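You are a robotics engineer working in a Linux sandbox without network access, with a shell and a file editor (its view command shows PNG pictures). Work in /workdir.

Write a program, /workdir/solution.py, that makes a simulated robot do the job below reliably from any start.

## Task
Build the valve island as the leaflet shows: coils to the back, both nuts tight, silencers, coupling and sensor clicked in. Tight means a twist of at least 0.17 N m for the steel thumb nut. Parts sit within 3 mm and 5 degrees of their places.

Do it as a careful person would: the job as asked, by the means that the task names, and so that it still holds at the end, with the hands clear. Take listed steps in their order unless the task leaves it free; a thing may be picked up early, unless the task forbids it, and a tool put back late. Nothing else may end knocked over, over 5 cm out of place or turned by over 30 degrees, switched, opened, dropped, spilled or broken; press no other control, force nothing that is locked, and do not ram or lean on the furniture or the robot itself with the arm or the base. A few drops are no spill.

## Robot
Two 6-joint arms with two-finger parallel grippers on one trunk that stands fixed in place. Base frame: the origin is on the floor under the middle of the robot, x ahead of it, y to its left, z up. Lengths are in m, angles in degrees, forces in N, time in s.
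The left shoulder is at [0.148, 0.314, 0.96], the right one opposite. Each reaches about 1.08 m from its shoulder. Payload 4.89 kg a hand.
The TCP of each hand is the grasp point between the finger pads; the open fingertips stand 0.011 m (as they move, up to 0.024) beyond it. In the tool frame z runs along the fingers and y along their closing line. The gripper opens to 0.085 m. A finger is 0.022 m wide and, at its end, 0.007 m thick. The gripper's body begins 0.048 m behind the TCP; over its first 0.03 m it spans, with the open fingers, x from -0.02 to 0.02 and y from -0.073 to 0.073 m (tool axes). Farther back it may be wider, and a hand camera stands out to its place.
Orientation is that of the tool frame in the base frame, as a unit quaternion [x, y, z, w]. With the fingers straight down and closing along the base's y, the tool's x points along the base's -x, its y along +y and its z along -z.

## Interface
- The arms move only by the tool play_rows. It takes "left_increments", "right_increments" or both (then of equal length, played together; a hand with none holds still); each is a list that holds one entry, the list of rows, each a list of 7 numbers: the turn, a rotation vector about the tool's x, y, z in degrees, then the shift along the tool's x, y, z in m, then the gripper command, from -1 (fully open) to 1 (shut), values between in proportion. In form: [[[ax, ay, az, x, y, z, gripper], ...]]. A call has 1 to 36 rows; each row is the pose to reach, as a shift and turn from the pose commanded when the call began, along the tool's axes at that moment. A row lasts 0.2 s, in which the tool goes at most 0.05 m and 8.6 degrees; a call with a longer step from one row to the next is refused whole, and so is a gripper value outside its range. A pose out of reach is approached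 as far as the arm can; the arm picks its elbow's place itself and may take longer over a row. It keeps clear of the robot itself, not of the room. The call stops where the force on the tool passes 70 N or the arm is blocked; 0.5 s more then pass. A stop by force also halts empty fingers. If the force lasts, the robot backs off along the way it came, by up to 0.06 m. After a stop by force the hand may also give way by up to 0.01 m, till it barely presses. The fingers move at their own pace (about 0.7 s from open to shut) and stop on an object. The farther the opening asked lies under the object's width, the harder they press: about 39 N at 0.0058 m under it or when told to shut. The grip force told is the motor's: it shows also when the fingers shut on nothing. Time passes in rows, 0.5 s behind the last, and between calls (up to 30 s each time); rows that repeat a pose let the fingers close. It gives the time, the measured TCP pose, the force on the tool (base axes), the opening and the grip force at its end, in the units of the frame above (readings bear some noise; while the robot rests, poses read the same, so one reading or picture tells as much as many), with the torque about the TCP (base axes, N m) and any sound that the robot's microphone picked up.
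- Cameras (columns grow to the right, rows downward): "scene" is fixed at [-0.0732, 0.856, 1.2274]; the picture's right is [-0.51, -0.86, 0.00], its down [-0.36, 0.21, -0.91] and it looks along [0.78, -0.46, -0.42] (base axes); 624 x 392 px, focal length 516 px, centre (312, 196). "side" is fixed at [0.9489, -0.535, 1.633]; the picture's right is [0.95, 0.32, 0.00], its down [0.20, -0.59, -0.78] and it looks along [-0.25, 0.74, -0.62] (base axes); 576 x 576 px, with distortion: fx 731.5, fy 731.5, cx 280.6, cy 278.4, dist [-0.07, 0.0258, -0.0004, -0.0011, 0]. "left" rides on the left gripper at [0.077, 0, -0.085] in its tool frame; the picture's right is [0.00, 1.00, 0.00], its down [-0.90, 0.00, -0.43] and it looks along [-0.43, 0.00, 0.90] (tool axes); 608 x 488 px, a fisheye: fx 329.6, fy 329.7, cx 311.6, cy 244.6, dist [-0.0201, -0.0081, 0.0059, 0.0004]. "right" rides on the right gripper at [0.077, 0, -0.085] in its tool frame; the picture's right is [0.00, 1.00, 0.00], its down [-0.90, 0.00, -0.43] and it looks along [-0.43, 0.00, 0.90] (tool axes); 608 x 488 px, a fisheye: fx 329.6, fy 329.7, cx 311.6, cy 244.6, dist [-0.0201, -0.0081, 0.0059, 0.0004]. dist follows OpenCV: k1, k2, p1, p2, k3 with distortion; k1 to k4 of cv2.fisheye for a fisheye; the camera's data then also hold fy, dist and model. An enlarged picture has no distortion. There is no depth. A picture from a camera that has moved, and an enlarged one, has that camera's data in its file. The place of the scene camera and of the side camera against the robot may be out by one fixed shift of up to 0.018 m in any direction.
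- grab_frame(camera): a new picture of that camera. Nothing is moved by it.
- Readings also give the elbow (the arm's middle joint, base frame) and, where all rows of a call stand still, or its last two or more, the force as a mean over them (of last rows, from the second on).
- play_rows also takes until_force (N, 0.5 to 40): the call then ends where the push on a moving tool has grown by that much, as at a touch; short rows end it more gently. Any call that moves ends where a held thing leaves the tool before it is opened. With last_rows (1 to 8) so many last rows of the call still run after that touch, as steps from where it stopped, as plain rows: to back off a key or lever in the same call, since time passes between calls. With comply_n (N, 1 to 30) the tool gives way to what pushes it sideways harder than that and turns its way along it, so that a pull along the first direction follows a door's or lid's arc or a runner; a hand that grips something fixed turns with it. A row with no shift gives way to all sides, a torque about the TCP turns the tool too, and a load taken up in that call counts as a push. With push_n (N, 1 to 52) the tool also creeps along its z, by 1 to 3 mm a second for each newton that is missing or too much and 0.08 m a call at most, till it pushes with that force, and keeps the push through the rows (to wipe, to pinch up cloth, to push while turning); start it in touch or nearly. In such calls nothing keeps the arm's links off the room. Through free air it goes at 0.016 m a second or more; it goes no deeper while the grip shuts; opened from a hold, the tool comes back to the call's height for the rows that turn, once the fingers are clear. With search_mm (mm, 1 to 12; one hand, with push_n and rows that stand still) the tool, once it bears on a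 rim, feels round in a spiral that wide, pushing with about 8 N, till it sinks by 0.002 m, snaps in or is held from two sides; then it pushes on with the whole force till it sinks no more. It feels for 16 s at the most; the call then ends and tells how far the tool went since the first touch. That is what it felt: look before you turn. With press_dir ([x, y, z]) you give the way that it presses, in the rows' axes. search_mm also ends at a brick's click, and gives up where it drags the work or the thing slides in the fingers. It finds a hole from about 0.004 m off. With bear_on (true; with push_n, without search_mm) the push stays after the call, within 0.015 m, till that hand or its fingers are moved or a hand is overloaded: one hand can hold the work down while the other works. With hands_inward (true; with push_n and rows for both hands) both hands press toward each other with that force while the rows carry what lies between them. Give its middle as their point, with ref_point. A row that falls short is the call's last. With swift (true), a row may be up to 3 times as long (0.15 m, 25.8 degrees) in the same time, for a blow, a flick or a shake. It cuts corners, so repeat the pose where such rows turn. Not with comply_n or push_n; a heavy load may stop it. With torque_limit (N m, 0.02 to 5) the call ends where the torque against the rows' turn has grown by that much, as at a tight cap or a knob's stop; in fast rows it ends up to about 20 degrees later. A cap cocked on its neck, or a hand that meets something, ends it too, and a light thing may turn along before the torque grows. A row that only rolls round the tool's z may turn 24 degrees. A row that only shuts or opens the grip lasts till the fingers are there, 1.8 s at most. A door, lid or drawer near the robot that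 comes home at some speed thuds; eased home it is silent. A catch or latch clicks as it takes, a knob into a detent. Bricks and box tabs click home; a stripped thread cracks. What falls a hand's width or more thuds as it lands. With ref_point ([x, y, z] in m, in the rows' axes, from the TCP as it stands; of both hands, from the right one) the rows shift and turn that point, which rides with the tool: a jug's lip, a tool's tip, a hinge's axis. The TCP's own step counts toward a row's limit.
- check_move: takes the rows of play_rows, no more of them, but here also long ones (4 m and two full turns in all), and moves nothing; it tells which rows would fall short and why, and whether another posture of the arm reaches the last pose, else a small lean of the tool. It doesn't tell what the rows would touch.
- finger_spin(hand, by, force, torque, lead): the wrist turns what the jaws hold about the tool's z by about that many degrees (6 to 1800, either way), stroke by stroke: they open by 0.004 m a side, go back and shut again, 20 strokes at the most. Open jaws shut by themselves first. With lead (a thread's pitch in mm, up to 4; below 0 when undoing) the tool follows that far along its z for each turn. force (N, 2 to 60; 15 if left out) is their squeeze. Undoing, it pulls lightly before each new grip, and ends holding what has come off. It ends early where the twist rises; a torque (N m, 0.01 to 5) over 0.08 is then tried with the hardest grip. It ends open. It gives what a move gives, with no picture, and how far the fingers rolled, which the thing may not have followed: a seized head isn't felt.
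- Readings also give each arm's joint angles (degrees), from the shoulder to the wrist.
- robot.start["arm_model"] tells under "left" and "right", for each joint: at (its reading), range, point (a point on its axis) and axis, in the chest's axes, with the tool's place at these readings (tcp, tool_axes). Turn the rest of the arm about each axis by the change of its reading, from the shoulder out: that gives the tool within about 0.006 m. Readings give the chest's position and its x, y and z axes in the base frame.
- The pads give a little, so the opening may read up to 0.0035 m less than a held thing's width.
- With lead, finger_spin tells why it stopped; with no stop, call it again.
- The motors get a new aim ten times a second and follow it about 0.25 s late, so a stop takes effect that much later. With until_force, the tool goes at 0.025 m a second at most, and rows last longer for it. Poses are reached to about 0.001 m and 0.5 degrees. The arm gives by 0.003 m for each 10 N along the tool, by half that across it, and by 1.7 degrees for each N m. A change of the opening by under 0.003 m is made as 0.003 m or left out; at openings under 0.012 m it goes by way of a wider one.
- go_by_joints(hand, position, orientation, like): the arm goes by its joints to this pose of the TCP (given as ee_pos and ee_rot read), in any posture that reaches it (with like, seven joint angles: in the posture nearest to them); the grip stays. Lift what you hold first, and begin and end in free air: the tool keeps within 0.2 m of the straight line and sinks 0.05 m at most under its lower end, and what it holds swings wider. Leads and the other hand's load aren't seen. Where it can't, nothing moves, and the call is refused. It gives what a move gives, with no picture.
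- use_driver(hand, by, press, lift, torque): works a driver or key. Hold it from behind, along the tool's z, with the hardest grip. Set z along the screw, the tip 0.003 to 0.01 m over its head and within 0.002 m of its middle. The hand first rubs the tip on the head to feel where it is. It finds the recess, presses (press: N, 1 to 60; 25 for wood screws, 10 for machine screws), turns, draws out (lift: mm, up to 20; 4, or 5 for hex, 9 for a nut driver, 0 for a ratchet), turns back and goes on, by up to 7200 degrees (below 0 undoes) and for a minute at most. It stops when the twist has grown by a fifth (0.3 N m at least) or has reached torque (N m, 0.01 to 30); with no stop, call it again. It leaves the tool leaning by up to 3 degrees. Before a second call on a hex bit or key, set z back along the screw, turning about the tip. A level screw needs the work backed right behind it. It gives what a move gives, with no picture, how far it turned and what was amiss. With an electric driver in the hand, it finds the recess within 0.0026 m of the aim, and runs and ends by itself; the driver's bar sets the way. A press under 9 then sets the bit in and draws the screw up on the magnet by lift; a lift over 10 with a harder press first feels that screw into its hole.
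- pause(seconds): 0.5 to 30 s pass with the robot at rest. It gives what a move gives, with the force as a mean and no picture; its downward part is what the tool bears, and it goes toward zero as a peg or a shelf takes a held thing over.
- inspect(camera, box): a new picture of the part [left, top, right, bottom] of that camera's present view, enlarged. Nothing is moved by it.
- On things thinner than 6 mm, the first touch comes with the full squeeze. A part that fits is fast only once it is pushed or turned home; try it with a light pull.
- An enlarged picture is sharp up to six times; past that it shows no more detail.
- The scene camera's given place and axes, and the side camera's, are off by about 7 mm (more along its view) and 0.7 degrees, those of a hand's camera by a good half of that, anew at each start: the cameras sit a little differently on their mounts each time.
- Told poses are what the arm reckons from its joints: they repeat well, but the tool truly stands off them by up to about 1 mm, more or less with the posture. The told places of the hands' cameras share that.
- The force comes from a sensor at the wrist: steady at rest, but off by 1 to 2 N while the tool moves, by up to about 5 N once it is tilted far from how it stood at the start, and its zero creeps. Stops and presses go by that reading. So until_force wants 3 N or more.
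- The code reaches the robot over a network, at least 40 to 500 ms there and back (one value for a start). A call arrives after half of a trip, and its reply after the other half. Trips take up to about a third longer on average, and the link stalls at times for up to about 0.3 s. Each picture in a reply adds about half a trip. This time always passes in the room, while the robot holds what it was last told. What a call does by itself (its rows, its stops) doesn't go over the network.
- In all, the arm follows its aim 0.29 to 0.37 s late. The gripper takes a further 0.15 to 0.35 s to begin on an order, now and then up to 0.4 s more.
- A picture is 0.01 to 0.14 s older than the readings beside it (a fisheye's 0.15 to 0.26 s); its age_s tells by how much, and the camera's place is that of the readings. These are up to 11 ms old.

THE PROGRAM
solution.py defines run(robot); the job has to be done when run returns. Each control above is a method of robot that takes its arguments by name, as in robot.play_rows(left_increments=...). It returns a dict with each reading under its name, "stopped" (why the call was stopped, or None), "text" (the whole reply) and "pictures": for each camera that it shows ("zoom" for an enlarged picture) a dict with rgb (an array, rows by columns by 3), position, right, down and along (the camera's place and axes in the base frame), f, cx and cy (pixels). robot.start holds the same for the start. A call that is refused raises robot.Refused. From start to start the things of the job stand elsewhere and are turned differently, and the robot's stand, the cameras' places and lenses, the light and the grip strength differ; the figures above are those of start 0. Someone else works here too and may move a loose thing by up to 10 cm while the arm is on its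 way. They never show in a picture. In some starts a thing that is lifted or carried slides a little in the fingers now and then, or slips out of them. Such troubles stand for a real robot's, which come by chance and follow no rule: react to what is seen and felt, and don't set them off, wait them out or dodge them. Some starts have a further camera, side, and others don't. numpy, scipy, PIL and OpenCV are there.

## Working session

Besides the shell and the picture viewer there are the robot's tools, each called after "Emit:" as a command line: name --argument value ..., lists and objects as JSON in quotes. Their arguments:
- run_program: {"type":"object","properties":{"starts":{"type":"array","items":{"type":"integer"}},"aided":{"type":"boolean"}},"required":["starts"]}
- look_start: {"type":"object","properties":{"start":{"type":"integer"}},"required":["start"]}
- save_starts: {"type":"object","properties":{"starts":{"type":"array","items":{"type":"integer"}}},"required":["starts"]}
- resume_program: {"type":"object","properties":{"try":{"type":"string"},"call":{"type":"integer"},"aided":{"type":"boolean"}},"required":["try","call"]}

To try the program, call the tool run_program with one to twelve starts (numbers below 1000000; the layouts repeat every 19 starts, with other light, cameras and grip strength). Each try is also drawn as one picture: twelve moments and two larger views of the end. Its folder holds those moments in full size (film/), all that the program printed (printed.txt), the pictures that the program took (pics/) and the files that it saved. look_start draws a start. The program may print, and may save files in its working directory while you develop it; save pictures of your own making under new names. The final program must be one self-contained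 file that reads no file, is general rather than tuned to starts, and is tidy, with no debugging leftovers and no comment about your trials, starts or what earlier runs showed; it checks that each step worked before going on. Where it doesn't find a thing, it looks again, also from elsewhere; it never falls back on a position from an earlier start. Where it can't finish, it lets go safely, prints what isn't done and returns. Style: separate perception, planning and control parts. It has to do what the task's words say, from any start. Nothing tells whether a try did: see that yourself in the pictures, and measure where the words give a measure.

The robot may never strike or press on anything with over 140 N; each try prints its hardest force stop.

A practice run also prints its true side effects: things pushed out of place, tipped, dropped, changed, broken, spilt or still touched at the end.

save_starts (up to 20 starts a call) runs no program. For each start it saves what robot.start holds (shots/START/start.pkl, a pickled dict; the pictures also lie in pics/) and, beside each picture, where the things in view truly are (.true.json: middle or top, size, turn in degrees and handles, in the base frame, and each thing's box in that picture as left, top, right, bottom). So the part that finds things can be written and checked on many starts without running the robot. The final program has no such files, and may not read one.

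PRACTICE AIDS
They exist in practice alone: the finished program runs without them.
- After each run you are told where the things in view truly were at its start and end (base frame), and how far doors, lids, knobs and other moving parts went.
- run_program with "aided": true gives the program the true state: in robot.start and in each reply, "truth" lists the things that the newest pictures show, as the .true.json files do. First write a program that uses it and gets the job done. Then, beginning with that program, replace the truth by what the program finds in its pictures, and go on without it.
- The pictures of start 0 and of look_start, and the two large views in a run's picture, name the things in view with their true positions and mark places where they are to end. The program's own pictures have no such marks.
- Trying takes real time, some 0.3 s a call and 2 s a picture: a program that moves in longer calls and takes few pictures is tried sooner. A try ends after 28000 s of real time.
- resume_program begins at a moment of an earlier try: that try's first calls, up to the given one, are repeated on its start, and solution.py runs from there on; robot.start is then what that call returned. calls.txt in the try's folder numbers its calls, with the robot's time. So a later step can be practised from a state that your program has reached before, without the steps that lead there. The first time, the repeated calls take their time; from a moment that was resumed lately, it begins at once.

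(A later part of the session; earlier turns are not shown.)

View /tmp/m.png

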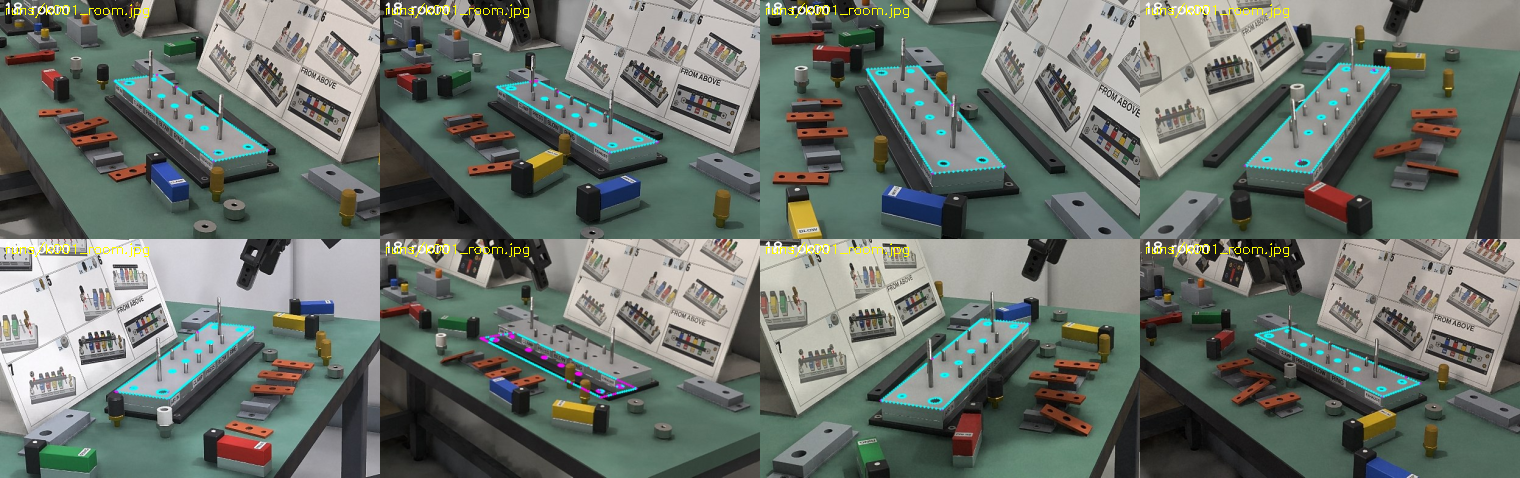

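```bash
cd /workdir && ls && wc -l src/*.py dev/*.py && cat build.py && cat src/a_common.py src/b_shapes.py src/bb_kinds.py
```

```text
build.py
dev
mont.py
pics
runs
shots
solution.py
src
start0
tmp
    84 src/a_common.py
   244 src/b_shapes.py
    94 src/bb_kinds.py
   289 src/c_view.py
   275 src/d_find.py
   109 src/e_scene.py
    82 src/f_reach.py
   336 src/g_plan.py
   140 src/h_control.py
   476 src/i_job.py
    38 dev/cal0.py
    33 dev/cal1.py
    34 dev/col.py
     7 dev/conv.py
    15 dev/det.py
     6 dev/e1.py
    10 dev/edit.py
     9 dev/filt.py
    20 dev/geo0.py
    20 dev/geo1.py
    13 dev/geo2.py
    21 dev/grip0.py
    29 dev/leaf.py
    71 dev/lib.py
    62 dev/log.py
    15 dev/mem.py
    28 dev/plan.py
    22 dev/r1.py
     1 dev/spoil.py
    24 dev/t1.py
     9 dev/t10.py
     5 dev/t11.py
    16 dev/t12.py
    17 dev/t13.py
    11 dev/t14.py
    20 dev/t15.py
    27 dev/t2.py
    14 dev/t3.py
    10 dev/t4.py
     9 dev/t5.py
    14 dev/t6.py
    11 dev/t7.py
     4 dev/t8.py
    12 dev/t9.py
    24 dev/x0.py
  2810 total
import glob,sys
s='\n\n'.join(open(f).read() for f in sorted(glob.glob('/workdir/src/*.py')))
for f in sys.argv[1:]: s+='\n\n'+open(f).read()
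open('/workdir/solution.py','w').write(s); compile(s,'solution.py','exec'); print(len(s.splitlines()),'lines')
"""Builds the valve island of the leaflet with the left arm.

The file has five parts: shapes (what the kit and the hand look like), perception (fits the shapes
to pictures), planning (reach, clearance, grasps), control (moves the arm) and the job itself.
Poses are 4 x 4 matrices in the base frame; lengths are in metres unless marked as MM.
"""
from dataclasses import dataclass, replace
from functools import cached_property, lru_cache

import cv2
import numpy as np
from scipy import ndimage
from scipy.optimize import least_squares
from scipy.spatial.transform import Rotation

MM = 0.001
DEG = np.pi / 180
UP = np.array([0.0, 0.0, 1.0])


class Trouble(Exception):
    """A step did not work out."""


def unit(v):
    v = np.asarray(v, float)
    return v / np.maximum(np.linalg.norm(v, axis=-1, keepdims=True), 1e-12)


def frame(position=(0, 0, 0), rotation=None):
    pose = np.eye(4)
    pose[:3, 3] = position
    if rotation is not None:
        pose[:3, :3] = rotation
    return pose


def at_mm(x=0.0, y=0.0, z=0.0):
    return frame(np.array([x, y, z]) * MM)


def turn(axis, degrees):
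    vector = np.eye(3)["xyz".index(axis)] * degrees * DEG
    return frame(rotation=cv2.Rodrigues(vector)[0])


def twist(six):
    return frame(six[:3], cv2.Rodrigues(np.asarray(six[3:6], float))[0])


def inverse(pose):
    return frame(-pose[:3, :3].T @ pose[:3, 3], pose[:3, :3].T)


def carry(pose, points):
    return np.asarray(points, float) @ pose[:3, :3].T + pose[:3, 3]


def shifted(pose, by):
    return frame(by) @ pose


def rotvec(pose):
    return Rotation.from_matrix(pose[:3, :3]).as_rotvec()


def gap(a, b):
    """Distance and angle (degrees) between two poses."""
    step = inverse(a) @ b
    return np.linalg.norm(step[:3, 3]), np.linalg.norm(rotvec(step)) / DEG


def blend(a, b, share):
    step = inverse(a) @ b
    return a @ twist(np.r_[step[:3, 3], rotvec(step)] * share)


def angle_between(a, b):
    return np.arccos(np.clip(unit(a) @ unit(b), -1, 1)) / DEG


def heading(pose, axis=0):
    """The compass direction (degrees) of one of the pose's axes."""
    return np.arctan2(pose[1, axis], pose[0, axis]) / DEG
# ======================================================================================
# Shapes
# ======================================================================================

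class Solid:
    """A convex prism or cone along z, given in MM.

    top and side are names from COLOURS; drawn tells how plainly the edges below a coloured top show.
    """

    def __init__(self, outline, z0, z1, top=None, side=None, taper=1.0, smooth=False, holes=(), drawn=1.0):
        outline = np.asarray(outline, float) * MM
        middle = outline.mean(0)
        self.low = np.c_[outline, np.full(len(outline), z0 * MM)]
        self.high = np.c_[middle + (outline - middle) * taper, np.full(len(outline), z1 * MM)]
        self.top, self.side, self.smooth, self.drawn = top, side, smooth, drawn
        self.holes = np.reshape(holes, (-1, 3)) * MM
        self.normals = unit(np.cross(np.roll(self.low, -1, 0) - self.low, self.high - self.low))
        self.planes = np.vstack([np.c_[self.normals, -np.sum(self.normals * self.low, 1)],
                                 [0, 0, 1, -z1 * MM], [0, 0, -1, z0 * MM]])
        self.corners = np.vstack([self.low, self.high])
        self.centre = (self.corners.max(0) + self.corners.min(0)) / 2
        self.half = np.ptp(self.corners, axis=0) / 2

    @cached_property
    def wire(self):
        """Points along the edges, close enough to follow them through a fisheye."""
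        ends = [(ring, np.roll(ring, 1, 0)) for ring in (self.low, self.high)] + [(self.low, self.high)]
        return np.vstack([np.linspace(a, b, 2 + int(np.abs(a - b).max() / 0.03)).reshape(-1, 3) for a, b in ends])

    def distance(self, points):
        """Signed distance of the points from the solid's bounding box or cylinder."""
        d = np.abs(points - self.centre)
        if len(self.low) > 4:
            d = np.stack([np.hypot(d[..., 0], d[..., 1]) - self.half[:2].max(), d[..., 2] - self.half[2]], -1)
        else:
            d = d - self.half
        return np.linalg.norm(np.maximum(d, 0), axis=-1) + np.minimum(d.max(-1), 0)

    def edge_samples(self, step):
        """Rows of: point, tangent, the normals of both faces, whether the edge is sharp, weighted length."""
        rows = []

        def line(a, b, one, other, sharp):
            length, weight = np.linalg.norm(b - a), 1 if other is UP and self.top else self.drawn
            count = max(1, round(length / step))
            for share in (np.arange(count) + 0.5) / count:
                rows.append(np.r_[a + (b - a) * share, (b - a) / length, one, other, sharp, weight * length / count])

        for i, normal in enumerate(self.normals):
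            line(self.low[i], self.high[i], normal, self.normals[i - 1], not self.smooth)
            for ring, face in ((self.low, -UP), (self.high, UP)):
                line(ring[i], ring[(i + 1) % len(ring)], normal, face, True)
        for x, y, radius in self.holes:
            for ring, face in ((self.low, -UP), (self.high, UP)):
                rim = np.c_[circle(radius, 16) + [x, y], np.full(16, ring[0, 2])]
                for i in range(16):
                    rows.append(np.r_[rim[i], unit(rim[(i + 1) % 16] - rim[i - 1]), face, face, 1, step])
        return rows

    def face_samples(self, step):
        """Tuples of: point, normal, area, colour."""
        rows = []
        for i, normal in enumerate(self.normals):
            j = (i + 1) % len(self.low)
            width, height = np.linalg.norm(self.low[j] - self.low[i]), 2 * self.half[2]
            across, along = max(1, round(width / step)), max(1, round(height / step))
            for a in (np.arange(across) + 0.5) / across:
                foot, head = self.low[i] * (1 - a) + self.low[j] * a, self.high[i] * (1 - a) + self.high[j] * a
                for b in (np.arange(along) + 0.5) / along:
                    rows.append((foot * (1 - b) + head * b, normal, width * height / across / along, self.side))
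        counts = np.maximum(2, np.round(2 * self.half[:2] / step)).astype(int)
        xs, ys = (c + h * ((2 * np.arange(n) + 1) / n - 1) for c, h, n in zip(self.centre, self.half, counts))
        for ring, face in ((self.low, -UP), (self.high, UP)):
            for point in (np.array([x, y, ring[0, 2]]) for x in xs for y in ys):
                inside = (self.planes[:-2] @ np.r_[point, 1] < -0.5 * MM).all()
                if inside and all(np.hypot(*(point[:2] - hole[:2])) > hole[2] + MM for hole in self.holes):
                    rows.append((point, face, 4 * self.half[0] * self.half[1] / counts.prod(), self.top))
        return rows


def circle(radius, corners):
    angles = np.arange(corners) * 2 * np.pi / corners
    return radius * np.c_[np.cos(angles), np.sin(angles)]


def box(x0, x1, y0, y1, z0, z1, top=None, side=None, **more):
    return Solid([(x0, y0), (x1, y0), (x1, y1), (x0, y1)], z0, z1, top, side, **more)


def rod(radius, z0, z1, top=None, side=None, at=(0, 0), corners=24, **more):
    return Solid(circle(radius, corners) + at, z0, z1, top, side, smooth=corners > 12, **more)


class Shape:
    """A rigid thing made of solids."""

    def __init__(self, solids, step=2 * MM):
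        self.solids, self.step = solids, step
        self.corners = np.vstack([s.corners for s in solids])
        self.centre = (self.corners.max(0) + self.corners.min(0)) / 2
        self.radius = np.linalg.norm(self.corners - self.centre, axis=1).max()
        size = np.ptp(self.corners, axis=0)
        self.is_round = all(len(s.low) > 4 for s in solids)
        self.ends = self.centre + np.outer((-0.35, 0.35), size * (size == size.max()))

    @cached_property
    def _edges(self):
        return np.array([row for s in self.solids if s.drawn for row in s.edge_samples(self.step)])

    @cached_property
    def _faces(self):
        return [np.array(column) for column in zip(*(r for s in self.solids for r in s.face_samples(2 * self.step)))]

    @cached_property
    def skin(self):
        """Points all over the surface."""
        return np.vstack([self._faces[0], self.corners])

    @cached_property
    def swatches(self):
        """A sparse set of points, normals and colours from the coloured outer faces."""
        points, normals, areas, colours = self._faces
        shares = areas * colours.astype(bool) * (self.distance(points + normals * MM) > 0.5 * MM)
        chosen = np.random.default_rng(0).choice(len(points), 160, p=shares / shares.sum())
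        return points[chosen], normals[chosen], colours[chosen]

    def distance(self, points):
        return np.min([s.distance(points) for s in self.solids], axis=0)

    def hides(self, points, eye):
        """Which of the points the shape covers as seen from the eye (all in the shape's frame)."""
        hidden = np.zeros(len(points), bool)
        for solid in self.solids:
            outside = points @ solid.planes[:, :3].T + solid.planes[:, 3] + 0.1 * MM
            slope = (eye - points) @ solid.planes[:, :3].T
            crossing = -outside / np.where(np.abs(slope) < 1e-12, 1e-12, slope)
            enter = np.where(slope <= -1e-12, crossing, 0).max(1)
            leave = np.where(slope > -1e-12, crossing, 1).min(1)
            hidden |= np.maximum(enter, 0) < np.minimum(leave, 1)
        return hidden

    def edges(self, eye):
        """Points, tangents and lengths of the edge pieces that show from the eye."""
        e = self._edges
        one, other = (np.sum(e[:, k:k + 3] * (eye - e[:, :3]), 1) > 0 for k in (6, 9))
        e = e[(one != other) | (one & other & (e[:, 12] > 0))]
        e = e[~self.hides(e[:, :3], eye)]
        return e[:, :3], e[:, 3:6], e[:, 13]

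    def faces(self, eye):
        """Points, seen areas and colours of the coloured face pieces that show from the eye."""
        points, normals, areas, colours = self._faces
        facing = np.sum(normals * unit(eye - points), 1)
        keep = np.flatnonzero((facing > 0.15) & colours.astype(bool))
        keep = keep[~self.hides(points[keep], eye)]
        return points[keep], (areas * facing)[keep], colours[keep]


# The manifold's frame: the middle of its top face, x from the air inlet to the exhaust, y to the back.
STATIONS = (-67.5, -22.5, 22.5, 67.5)
STUDS = (-108, 108)
PORTS = {"sensor": (-142.5, 22, 4.3), "coupling": (-142.5, -22, 7.4),
         "back silencer": (142.5, 22, 5.4), "front silencer": (142.5, -22, 5.4)}
BENCH = -34
STEM = 13
SEAT_DEPTH = 11.8
STUD_TOP = 64
PIN_TOP = 14

MANIFOLD = Shape(
    [box(-161.6, 161.6, -40, 40, -0.01, 0, "pale", holes=[(x, 0, 4.2) for x in STATIONS] + list(PORTS.values())),
     box(-161.6, 161.6, -40, 40, -26, 0, drawn=0),
     box(-164, 164, -57.5, 57.5, BENCH, -26, "black", drawn=0)]
    + [rod(3, 0, STUD_TOP, at=(x, 0), corners=14, drawn=0) for x in STUDS]
    + [rod(3, 0, PIN_TOP, at=(x, y), corners=14, drawn=0) for x in STATIONS for y in (-22, 22)], step=5 * MM)

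ISLAND = box(-162, 162, -40, 50, BENCH, STUD_TOP)
RACK = (-19.5, -140, BENCH + 14)

# The gasket rack and the two empty holders are screwed to the bench round the manifold.
FIXTURES = Shape(
    [box(*plan, BENCH, BENCH + height, "pale") for *plan, height in (
        (-118, 79, -160, -120, 3), *((x - 6, x + 6, -160, -120, 14) for x in (-97.5, -45.5, 6.5, 58.5)),
        (-298, -203, 55, 93, 17), (-313, -188, 55, 93, 3), (200, 290, 74, 112, 17), (185, 305, 74, 112, 3))], step=4 * MM)

# The leaflet's frame lies in its leaning face, at the middle of the lower edge. It stands on a flat foot.
LEAFLET = Shape([box(-210, 210, 0, 0.01, 0, 305, None, "pale"), box(-210, 210, 0.5, 5, 0, 305, "pale", drawn=0),
                 box(-130, 130, 5, 110, 0, 305, drawn=0)], step=14 * MM)
LEAFLET_FOOT = Shape([box(-210, 210, 2, 145, -1, 2, "pale", drawn=0)], step=14 * MM)
LEAFLET_LEAN = 20.5

# The swing clamp kit at the left end of the bench belongs to another job, and the wall is behind the bench.
SURROUNDINGS = Shape([box(-440, -400, -165, -60, BENCH, BENCH + 15), box(-900, -455, -230, 150, BENCH, BENCH + 65),
                      box(-900, -478, 150, 350, BENCH, BENCH + 290), box(-900, 700, 350, 400, BENCH, 900)], step=50 * MM)
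WORKTOP = (-400, 372, -218, 290)

GASKET = Shape([box(-11, 11, -31, 31, 0, 4, "orange", "orange", holes=[(0, -22, 3.6), (0, 0, 5), (0, 22, 3.6)])])
BAR = Shape([box(-122, 122, -9, 9, 0, 10, "black", "black", holes=[(x, 0, 3.8) for x in STUDS])], step=3 * MM)
NUT = Shape([rod(12.5, 4, 16, "pale", corners=12, holes=[(0, 0, 3.6)], drawn=0.3), rod(10.75, 0, 4, "pale", drawn=0.3)], step=1.5 * MM)


def valve_shape(colour):
    return Shape([box(-10.9, 10.9, -30.9, 30.9, 0, 14, drawn=0.3), box(-10.6, 10.6, -30.6, 30.6, 14, 33.8, colour, colour),
                  box(-9.6, 9.6, -25.2, -17.2, 33.7, 34.05, "pale", drawn=0.1),
                  box(-9.7, 9.7, 31, 49.5, 5.3, 39.7, "black", "black", drawn=0.6),
                  rod(2.5, 39.7, 40.7, "pale", at=(0, 40.3), corners=14, drawn=0.1)])


def fitting_shape(stem, hexagon, head, with_hexagon):
    """A push-in fitting. Without the hexagon's edges it looks the same however it is turned."""
    radius, top, colour = hexagon
    return Shape([rod(stem - 1, 0, 1.2, drawn=0), rod(stem, 1.2, STEM, None, colour, drawn=0.5),
                  rod(radius, STEM, top, None, colour, corners=6, drawn=float(with_hexagon)), *head], step=1.5 * MM)


SILENCER = (4.9, (9, 16.5, "brass"), [rod(8, 16.5, 39, None, "brass"), rod(8, 39, 42, "brass", "brass", taper=0.75)])
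SENSOR = (3.9, (11, 17.5, "brass"), [rod(10.5, 17.5, 41, None, "black"), rod(10.5, 41, 44, "black", "black", taper=0.81)])
COUPLING = (6.9, (11.5, 19.3, None), [rod(9.5, 19.3, 38, "pale", "pale", holes=[(0, 0, 5.5)])])


FULL_OPENING = 0.085
HAND_CAMERA = box(37, 100, -15, 15, -128, -84)


def fingertip(opening):
    """How far the fingertips stand beyond the TCP: the fingers swing forward as they close."""
    return np.sqrt(0.05715 ** 2 - (opening / 2 - 0.0055) ** 2) - 0.0329


@lru_cache(maxsize=None)
def hand_shape(opening_mm, with_camera=True):
    """The gripper in the tool frame."""
    tip, w = fingertip(opening_mm * MM) / MM, opening_mm / 2
    solids = [box(-16, 16, -42, 42, -103, -49), rod(38, -160, -103), box(-56, -36, -15, 15, -123, -84)]
    for s in (-1, 1):
        for half_width, y0, y1, z0, z1 in ((11, w, w + 7, tip - 38, tip), (7, w + 7, w + 13.5, tip - 42, tip - 6),
                                           (15, w + 1, w + 15, tip - 52, tip - 38),
                                           (14, w + 13, w + 32, tip - 60, tip - 43),
                                           (20, 6, w + 12, -84, tip - 52),
                                           (14, w + 20, max(w + 33, 45 + w / 2), tip - 75, tip - 58),
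                                           (14, 30, 64 + w / 4, -96, tip - 75)):
            solids.append(box(-half_width, half_width, *sorted((s * y0, s * y1)), z0, z1))
    return Shape(solids + [HAND_CAMERA] * with_camera)
@dataclass(eq=False)
class Pinch:
    """A way to hold a part: the closing line, the width along it, and points midway between the faces held."""
    across: np.ndarray
    width: float
    face: np.ndarray
    cost: float = 0.0


def pinch(across, width, xs, ys, zs, cost=0.0):
    axes = [np.arange(low, high + 0.01, 1.0) for low, high in (xs, ys, zs)]
    return Pinch(unit(across), width * MM, np.stack(np.meshgrid(*axes), -1).reshape(-1, 3) * MM, cost)


def round_pinches(width, z0, z1, step=15):
    return [pinch(turn("z", angle)[:3, 0], width, (0, 0), (0, 0), (z0, z1)) for angle in range(0, 180, step)]


@dataclass(eq=False)
class Kind:
    """What the parts of one kind share."""
    name: str
    count: int
    shape: Shape
    colour: str                 # the colour that it is spotted by
    pinches: list
    depth: float                # how far (MM) the fingers should reach over it
    falls: list                 # turns from upright to the other ways it can lie
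    twins: list                 # turns about its middle that leave it the same
    lean: float = 32.0          # how far the hand may lean while it sets the part in
    offset: float = 0.0         # how far (MM) from its middle, towards the camera, it is best held
    detailed: Shape = None      # with the edges that tell how a round part is turned

    @cached_property
    def rests(self):
        """Poses in which it lies on the plane z = 0, upright first."""
        turned = [tilt @ frame(-self.shape.centre) for tilt in [np.eye(4), *self.falls]]
        return [shifted(pose, -UP * carry(pose, self.shape.corners)[:, 2].min()) for pose in turned]

    @cached_property
    def symmetries(self):
        return [frame(self.shape.centre) @ twin @ frame(-self.shape.centre) for twin in [np.eye(4), *self.twins]]

    def patch(self, rest):
        """The middle and the size of the patch of its colour that it shows from above."""
        corners = carry(rest, np.vstack([s.corners for s in self.shape.solids if self.colour in (s.top, s.side)]))
        low, high = corners.min(0), corners.max(0)
        return low + (high - low) * [0.5, 0.5, 0.8], (high - low)[:2]

    def doubts(self, rest):
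        """Turns about the patch's middle that the patch alone leaves open."""
        size = self.patch(rest)[1]
        if self.shape is GASKET:
            return [np.eye(4), *(turn("y", a) for a in (-42, -22, 22, 42)), *(turn("x", a) for a in (-24, -12, 12, 24))]
        if self.shape is BAR or (self.shape.is_round and abs(rest[2, 2]) > 0.9):
            return [np.eye(4)]
        if size.max() > 1.7 * size.min():
            return [turn("z", half + yaw) for half in (0, 180) for yaw in (-26, -13, 0, 13, 26)]
        return [turn("z", yaw) for yaw in range(0, 360, 20)]

    def righted(self, pose):
        """Of the poses that look the same, the most upright."""
        return max((pose @ symmetry for symmetry in self.symmetries), key=lambda twin: round(twin[2, 2], 3))


def valve(colour):
    pinches = [pinch((1, 0, 0), 21.4, (0, 0), (-30, 30), (1, 33)), pinch((0, 1, 0), 80.4, (-9, 9), (9.3, 9.3), (6, 33), 6),
               pinch((0, 0, 1), 33.8, (-10, 10), (-30, 18), (16.9, 16.9), 2)]
    falls = [turn("y", 90), turn("y", -90), turn("x", 90), turn("x", -90), turn("x", 185)]
    return Kind(f"{colour} valve", 1, valve_shape(colour), colour, pinches, 18, falls, [])


def fitting(name, count, spec, colour, width, head):
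    twins = [turn("z", angle) for angle in range(60, 360, 60)]
    return Kind(name, count, fitting_shape(*spec, False), colour, round_pinches(width, *head), 17,
                [turn("x", 90), turn("x", 180)], twins, detailed=fitting_shape(*spec, True))


FLAT_TWINS = [turn("z", 180), turn("x", 180), turn("y", 180)]
VALVES = [valve(colour) for colour in ("blue", "red", "yellow", "green")]
GASKETS = Kind("gasket", 4, GASKET, "orange",
               [pinch((1, 0, 0), 22, (0, 0), (-30, 30), (0, 4)), pinch((0, 1, 0), 62, (-10, 10), (0, 0), (0, 4), 1)],
               4, [], FLAT_TWINS)
BARS = Kind("hold-down bar", 1, BAR, "black",
            [pinch((0, 1, 0), 18, (-60, 60), (0, 0), (0, 10))],
            10, [turn("x", 90)], FLAT_TWINS, lean=25, offset=18)
NUTS = Kind("thumb nut", 2, NUT, "pale", round_pinches(24.4, 4, 16), 12, [turn("x", 180), turn("x", 90)],
            [turn("z", angle) for angle in range(90, 360, 90)], lean=1)
SILENCERS = fitting("silencer", 2, SILENCER, "brass", 16, (17, 39))
SENSORS = fitting("sensor", 1, SENSOR, "black", 21, (18, 41))
COUPLINGS = fitting("coupling", 1, COUPLING, "pale", 19, (20, 38))

# The order in which they are looked for: the plain ones come last, when much of the picture is accounted for.
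KINDS = [*VALVES, GASKETS, BARS, SILENCERS, SENSORS, COUPLINGS, NUTS]
```

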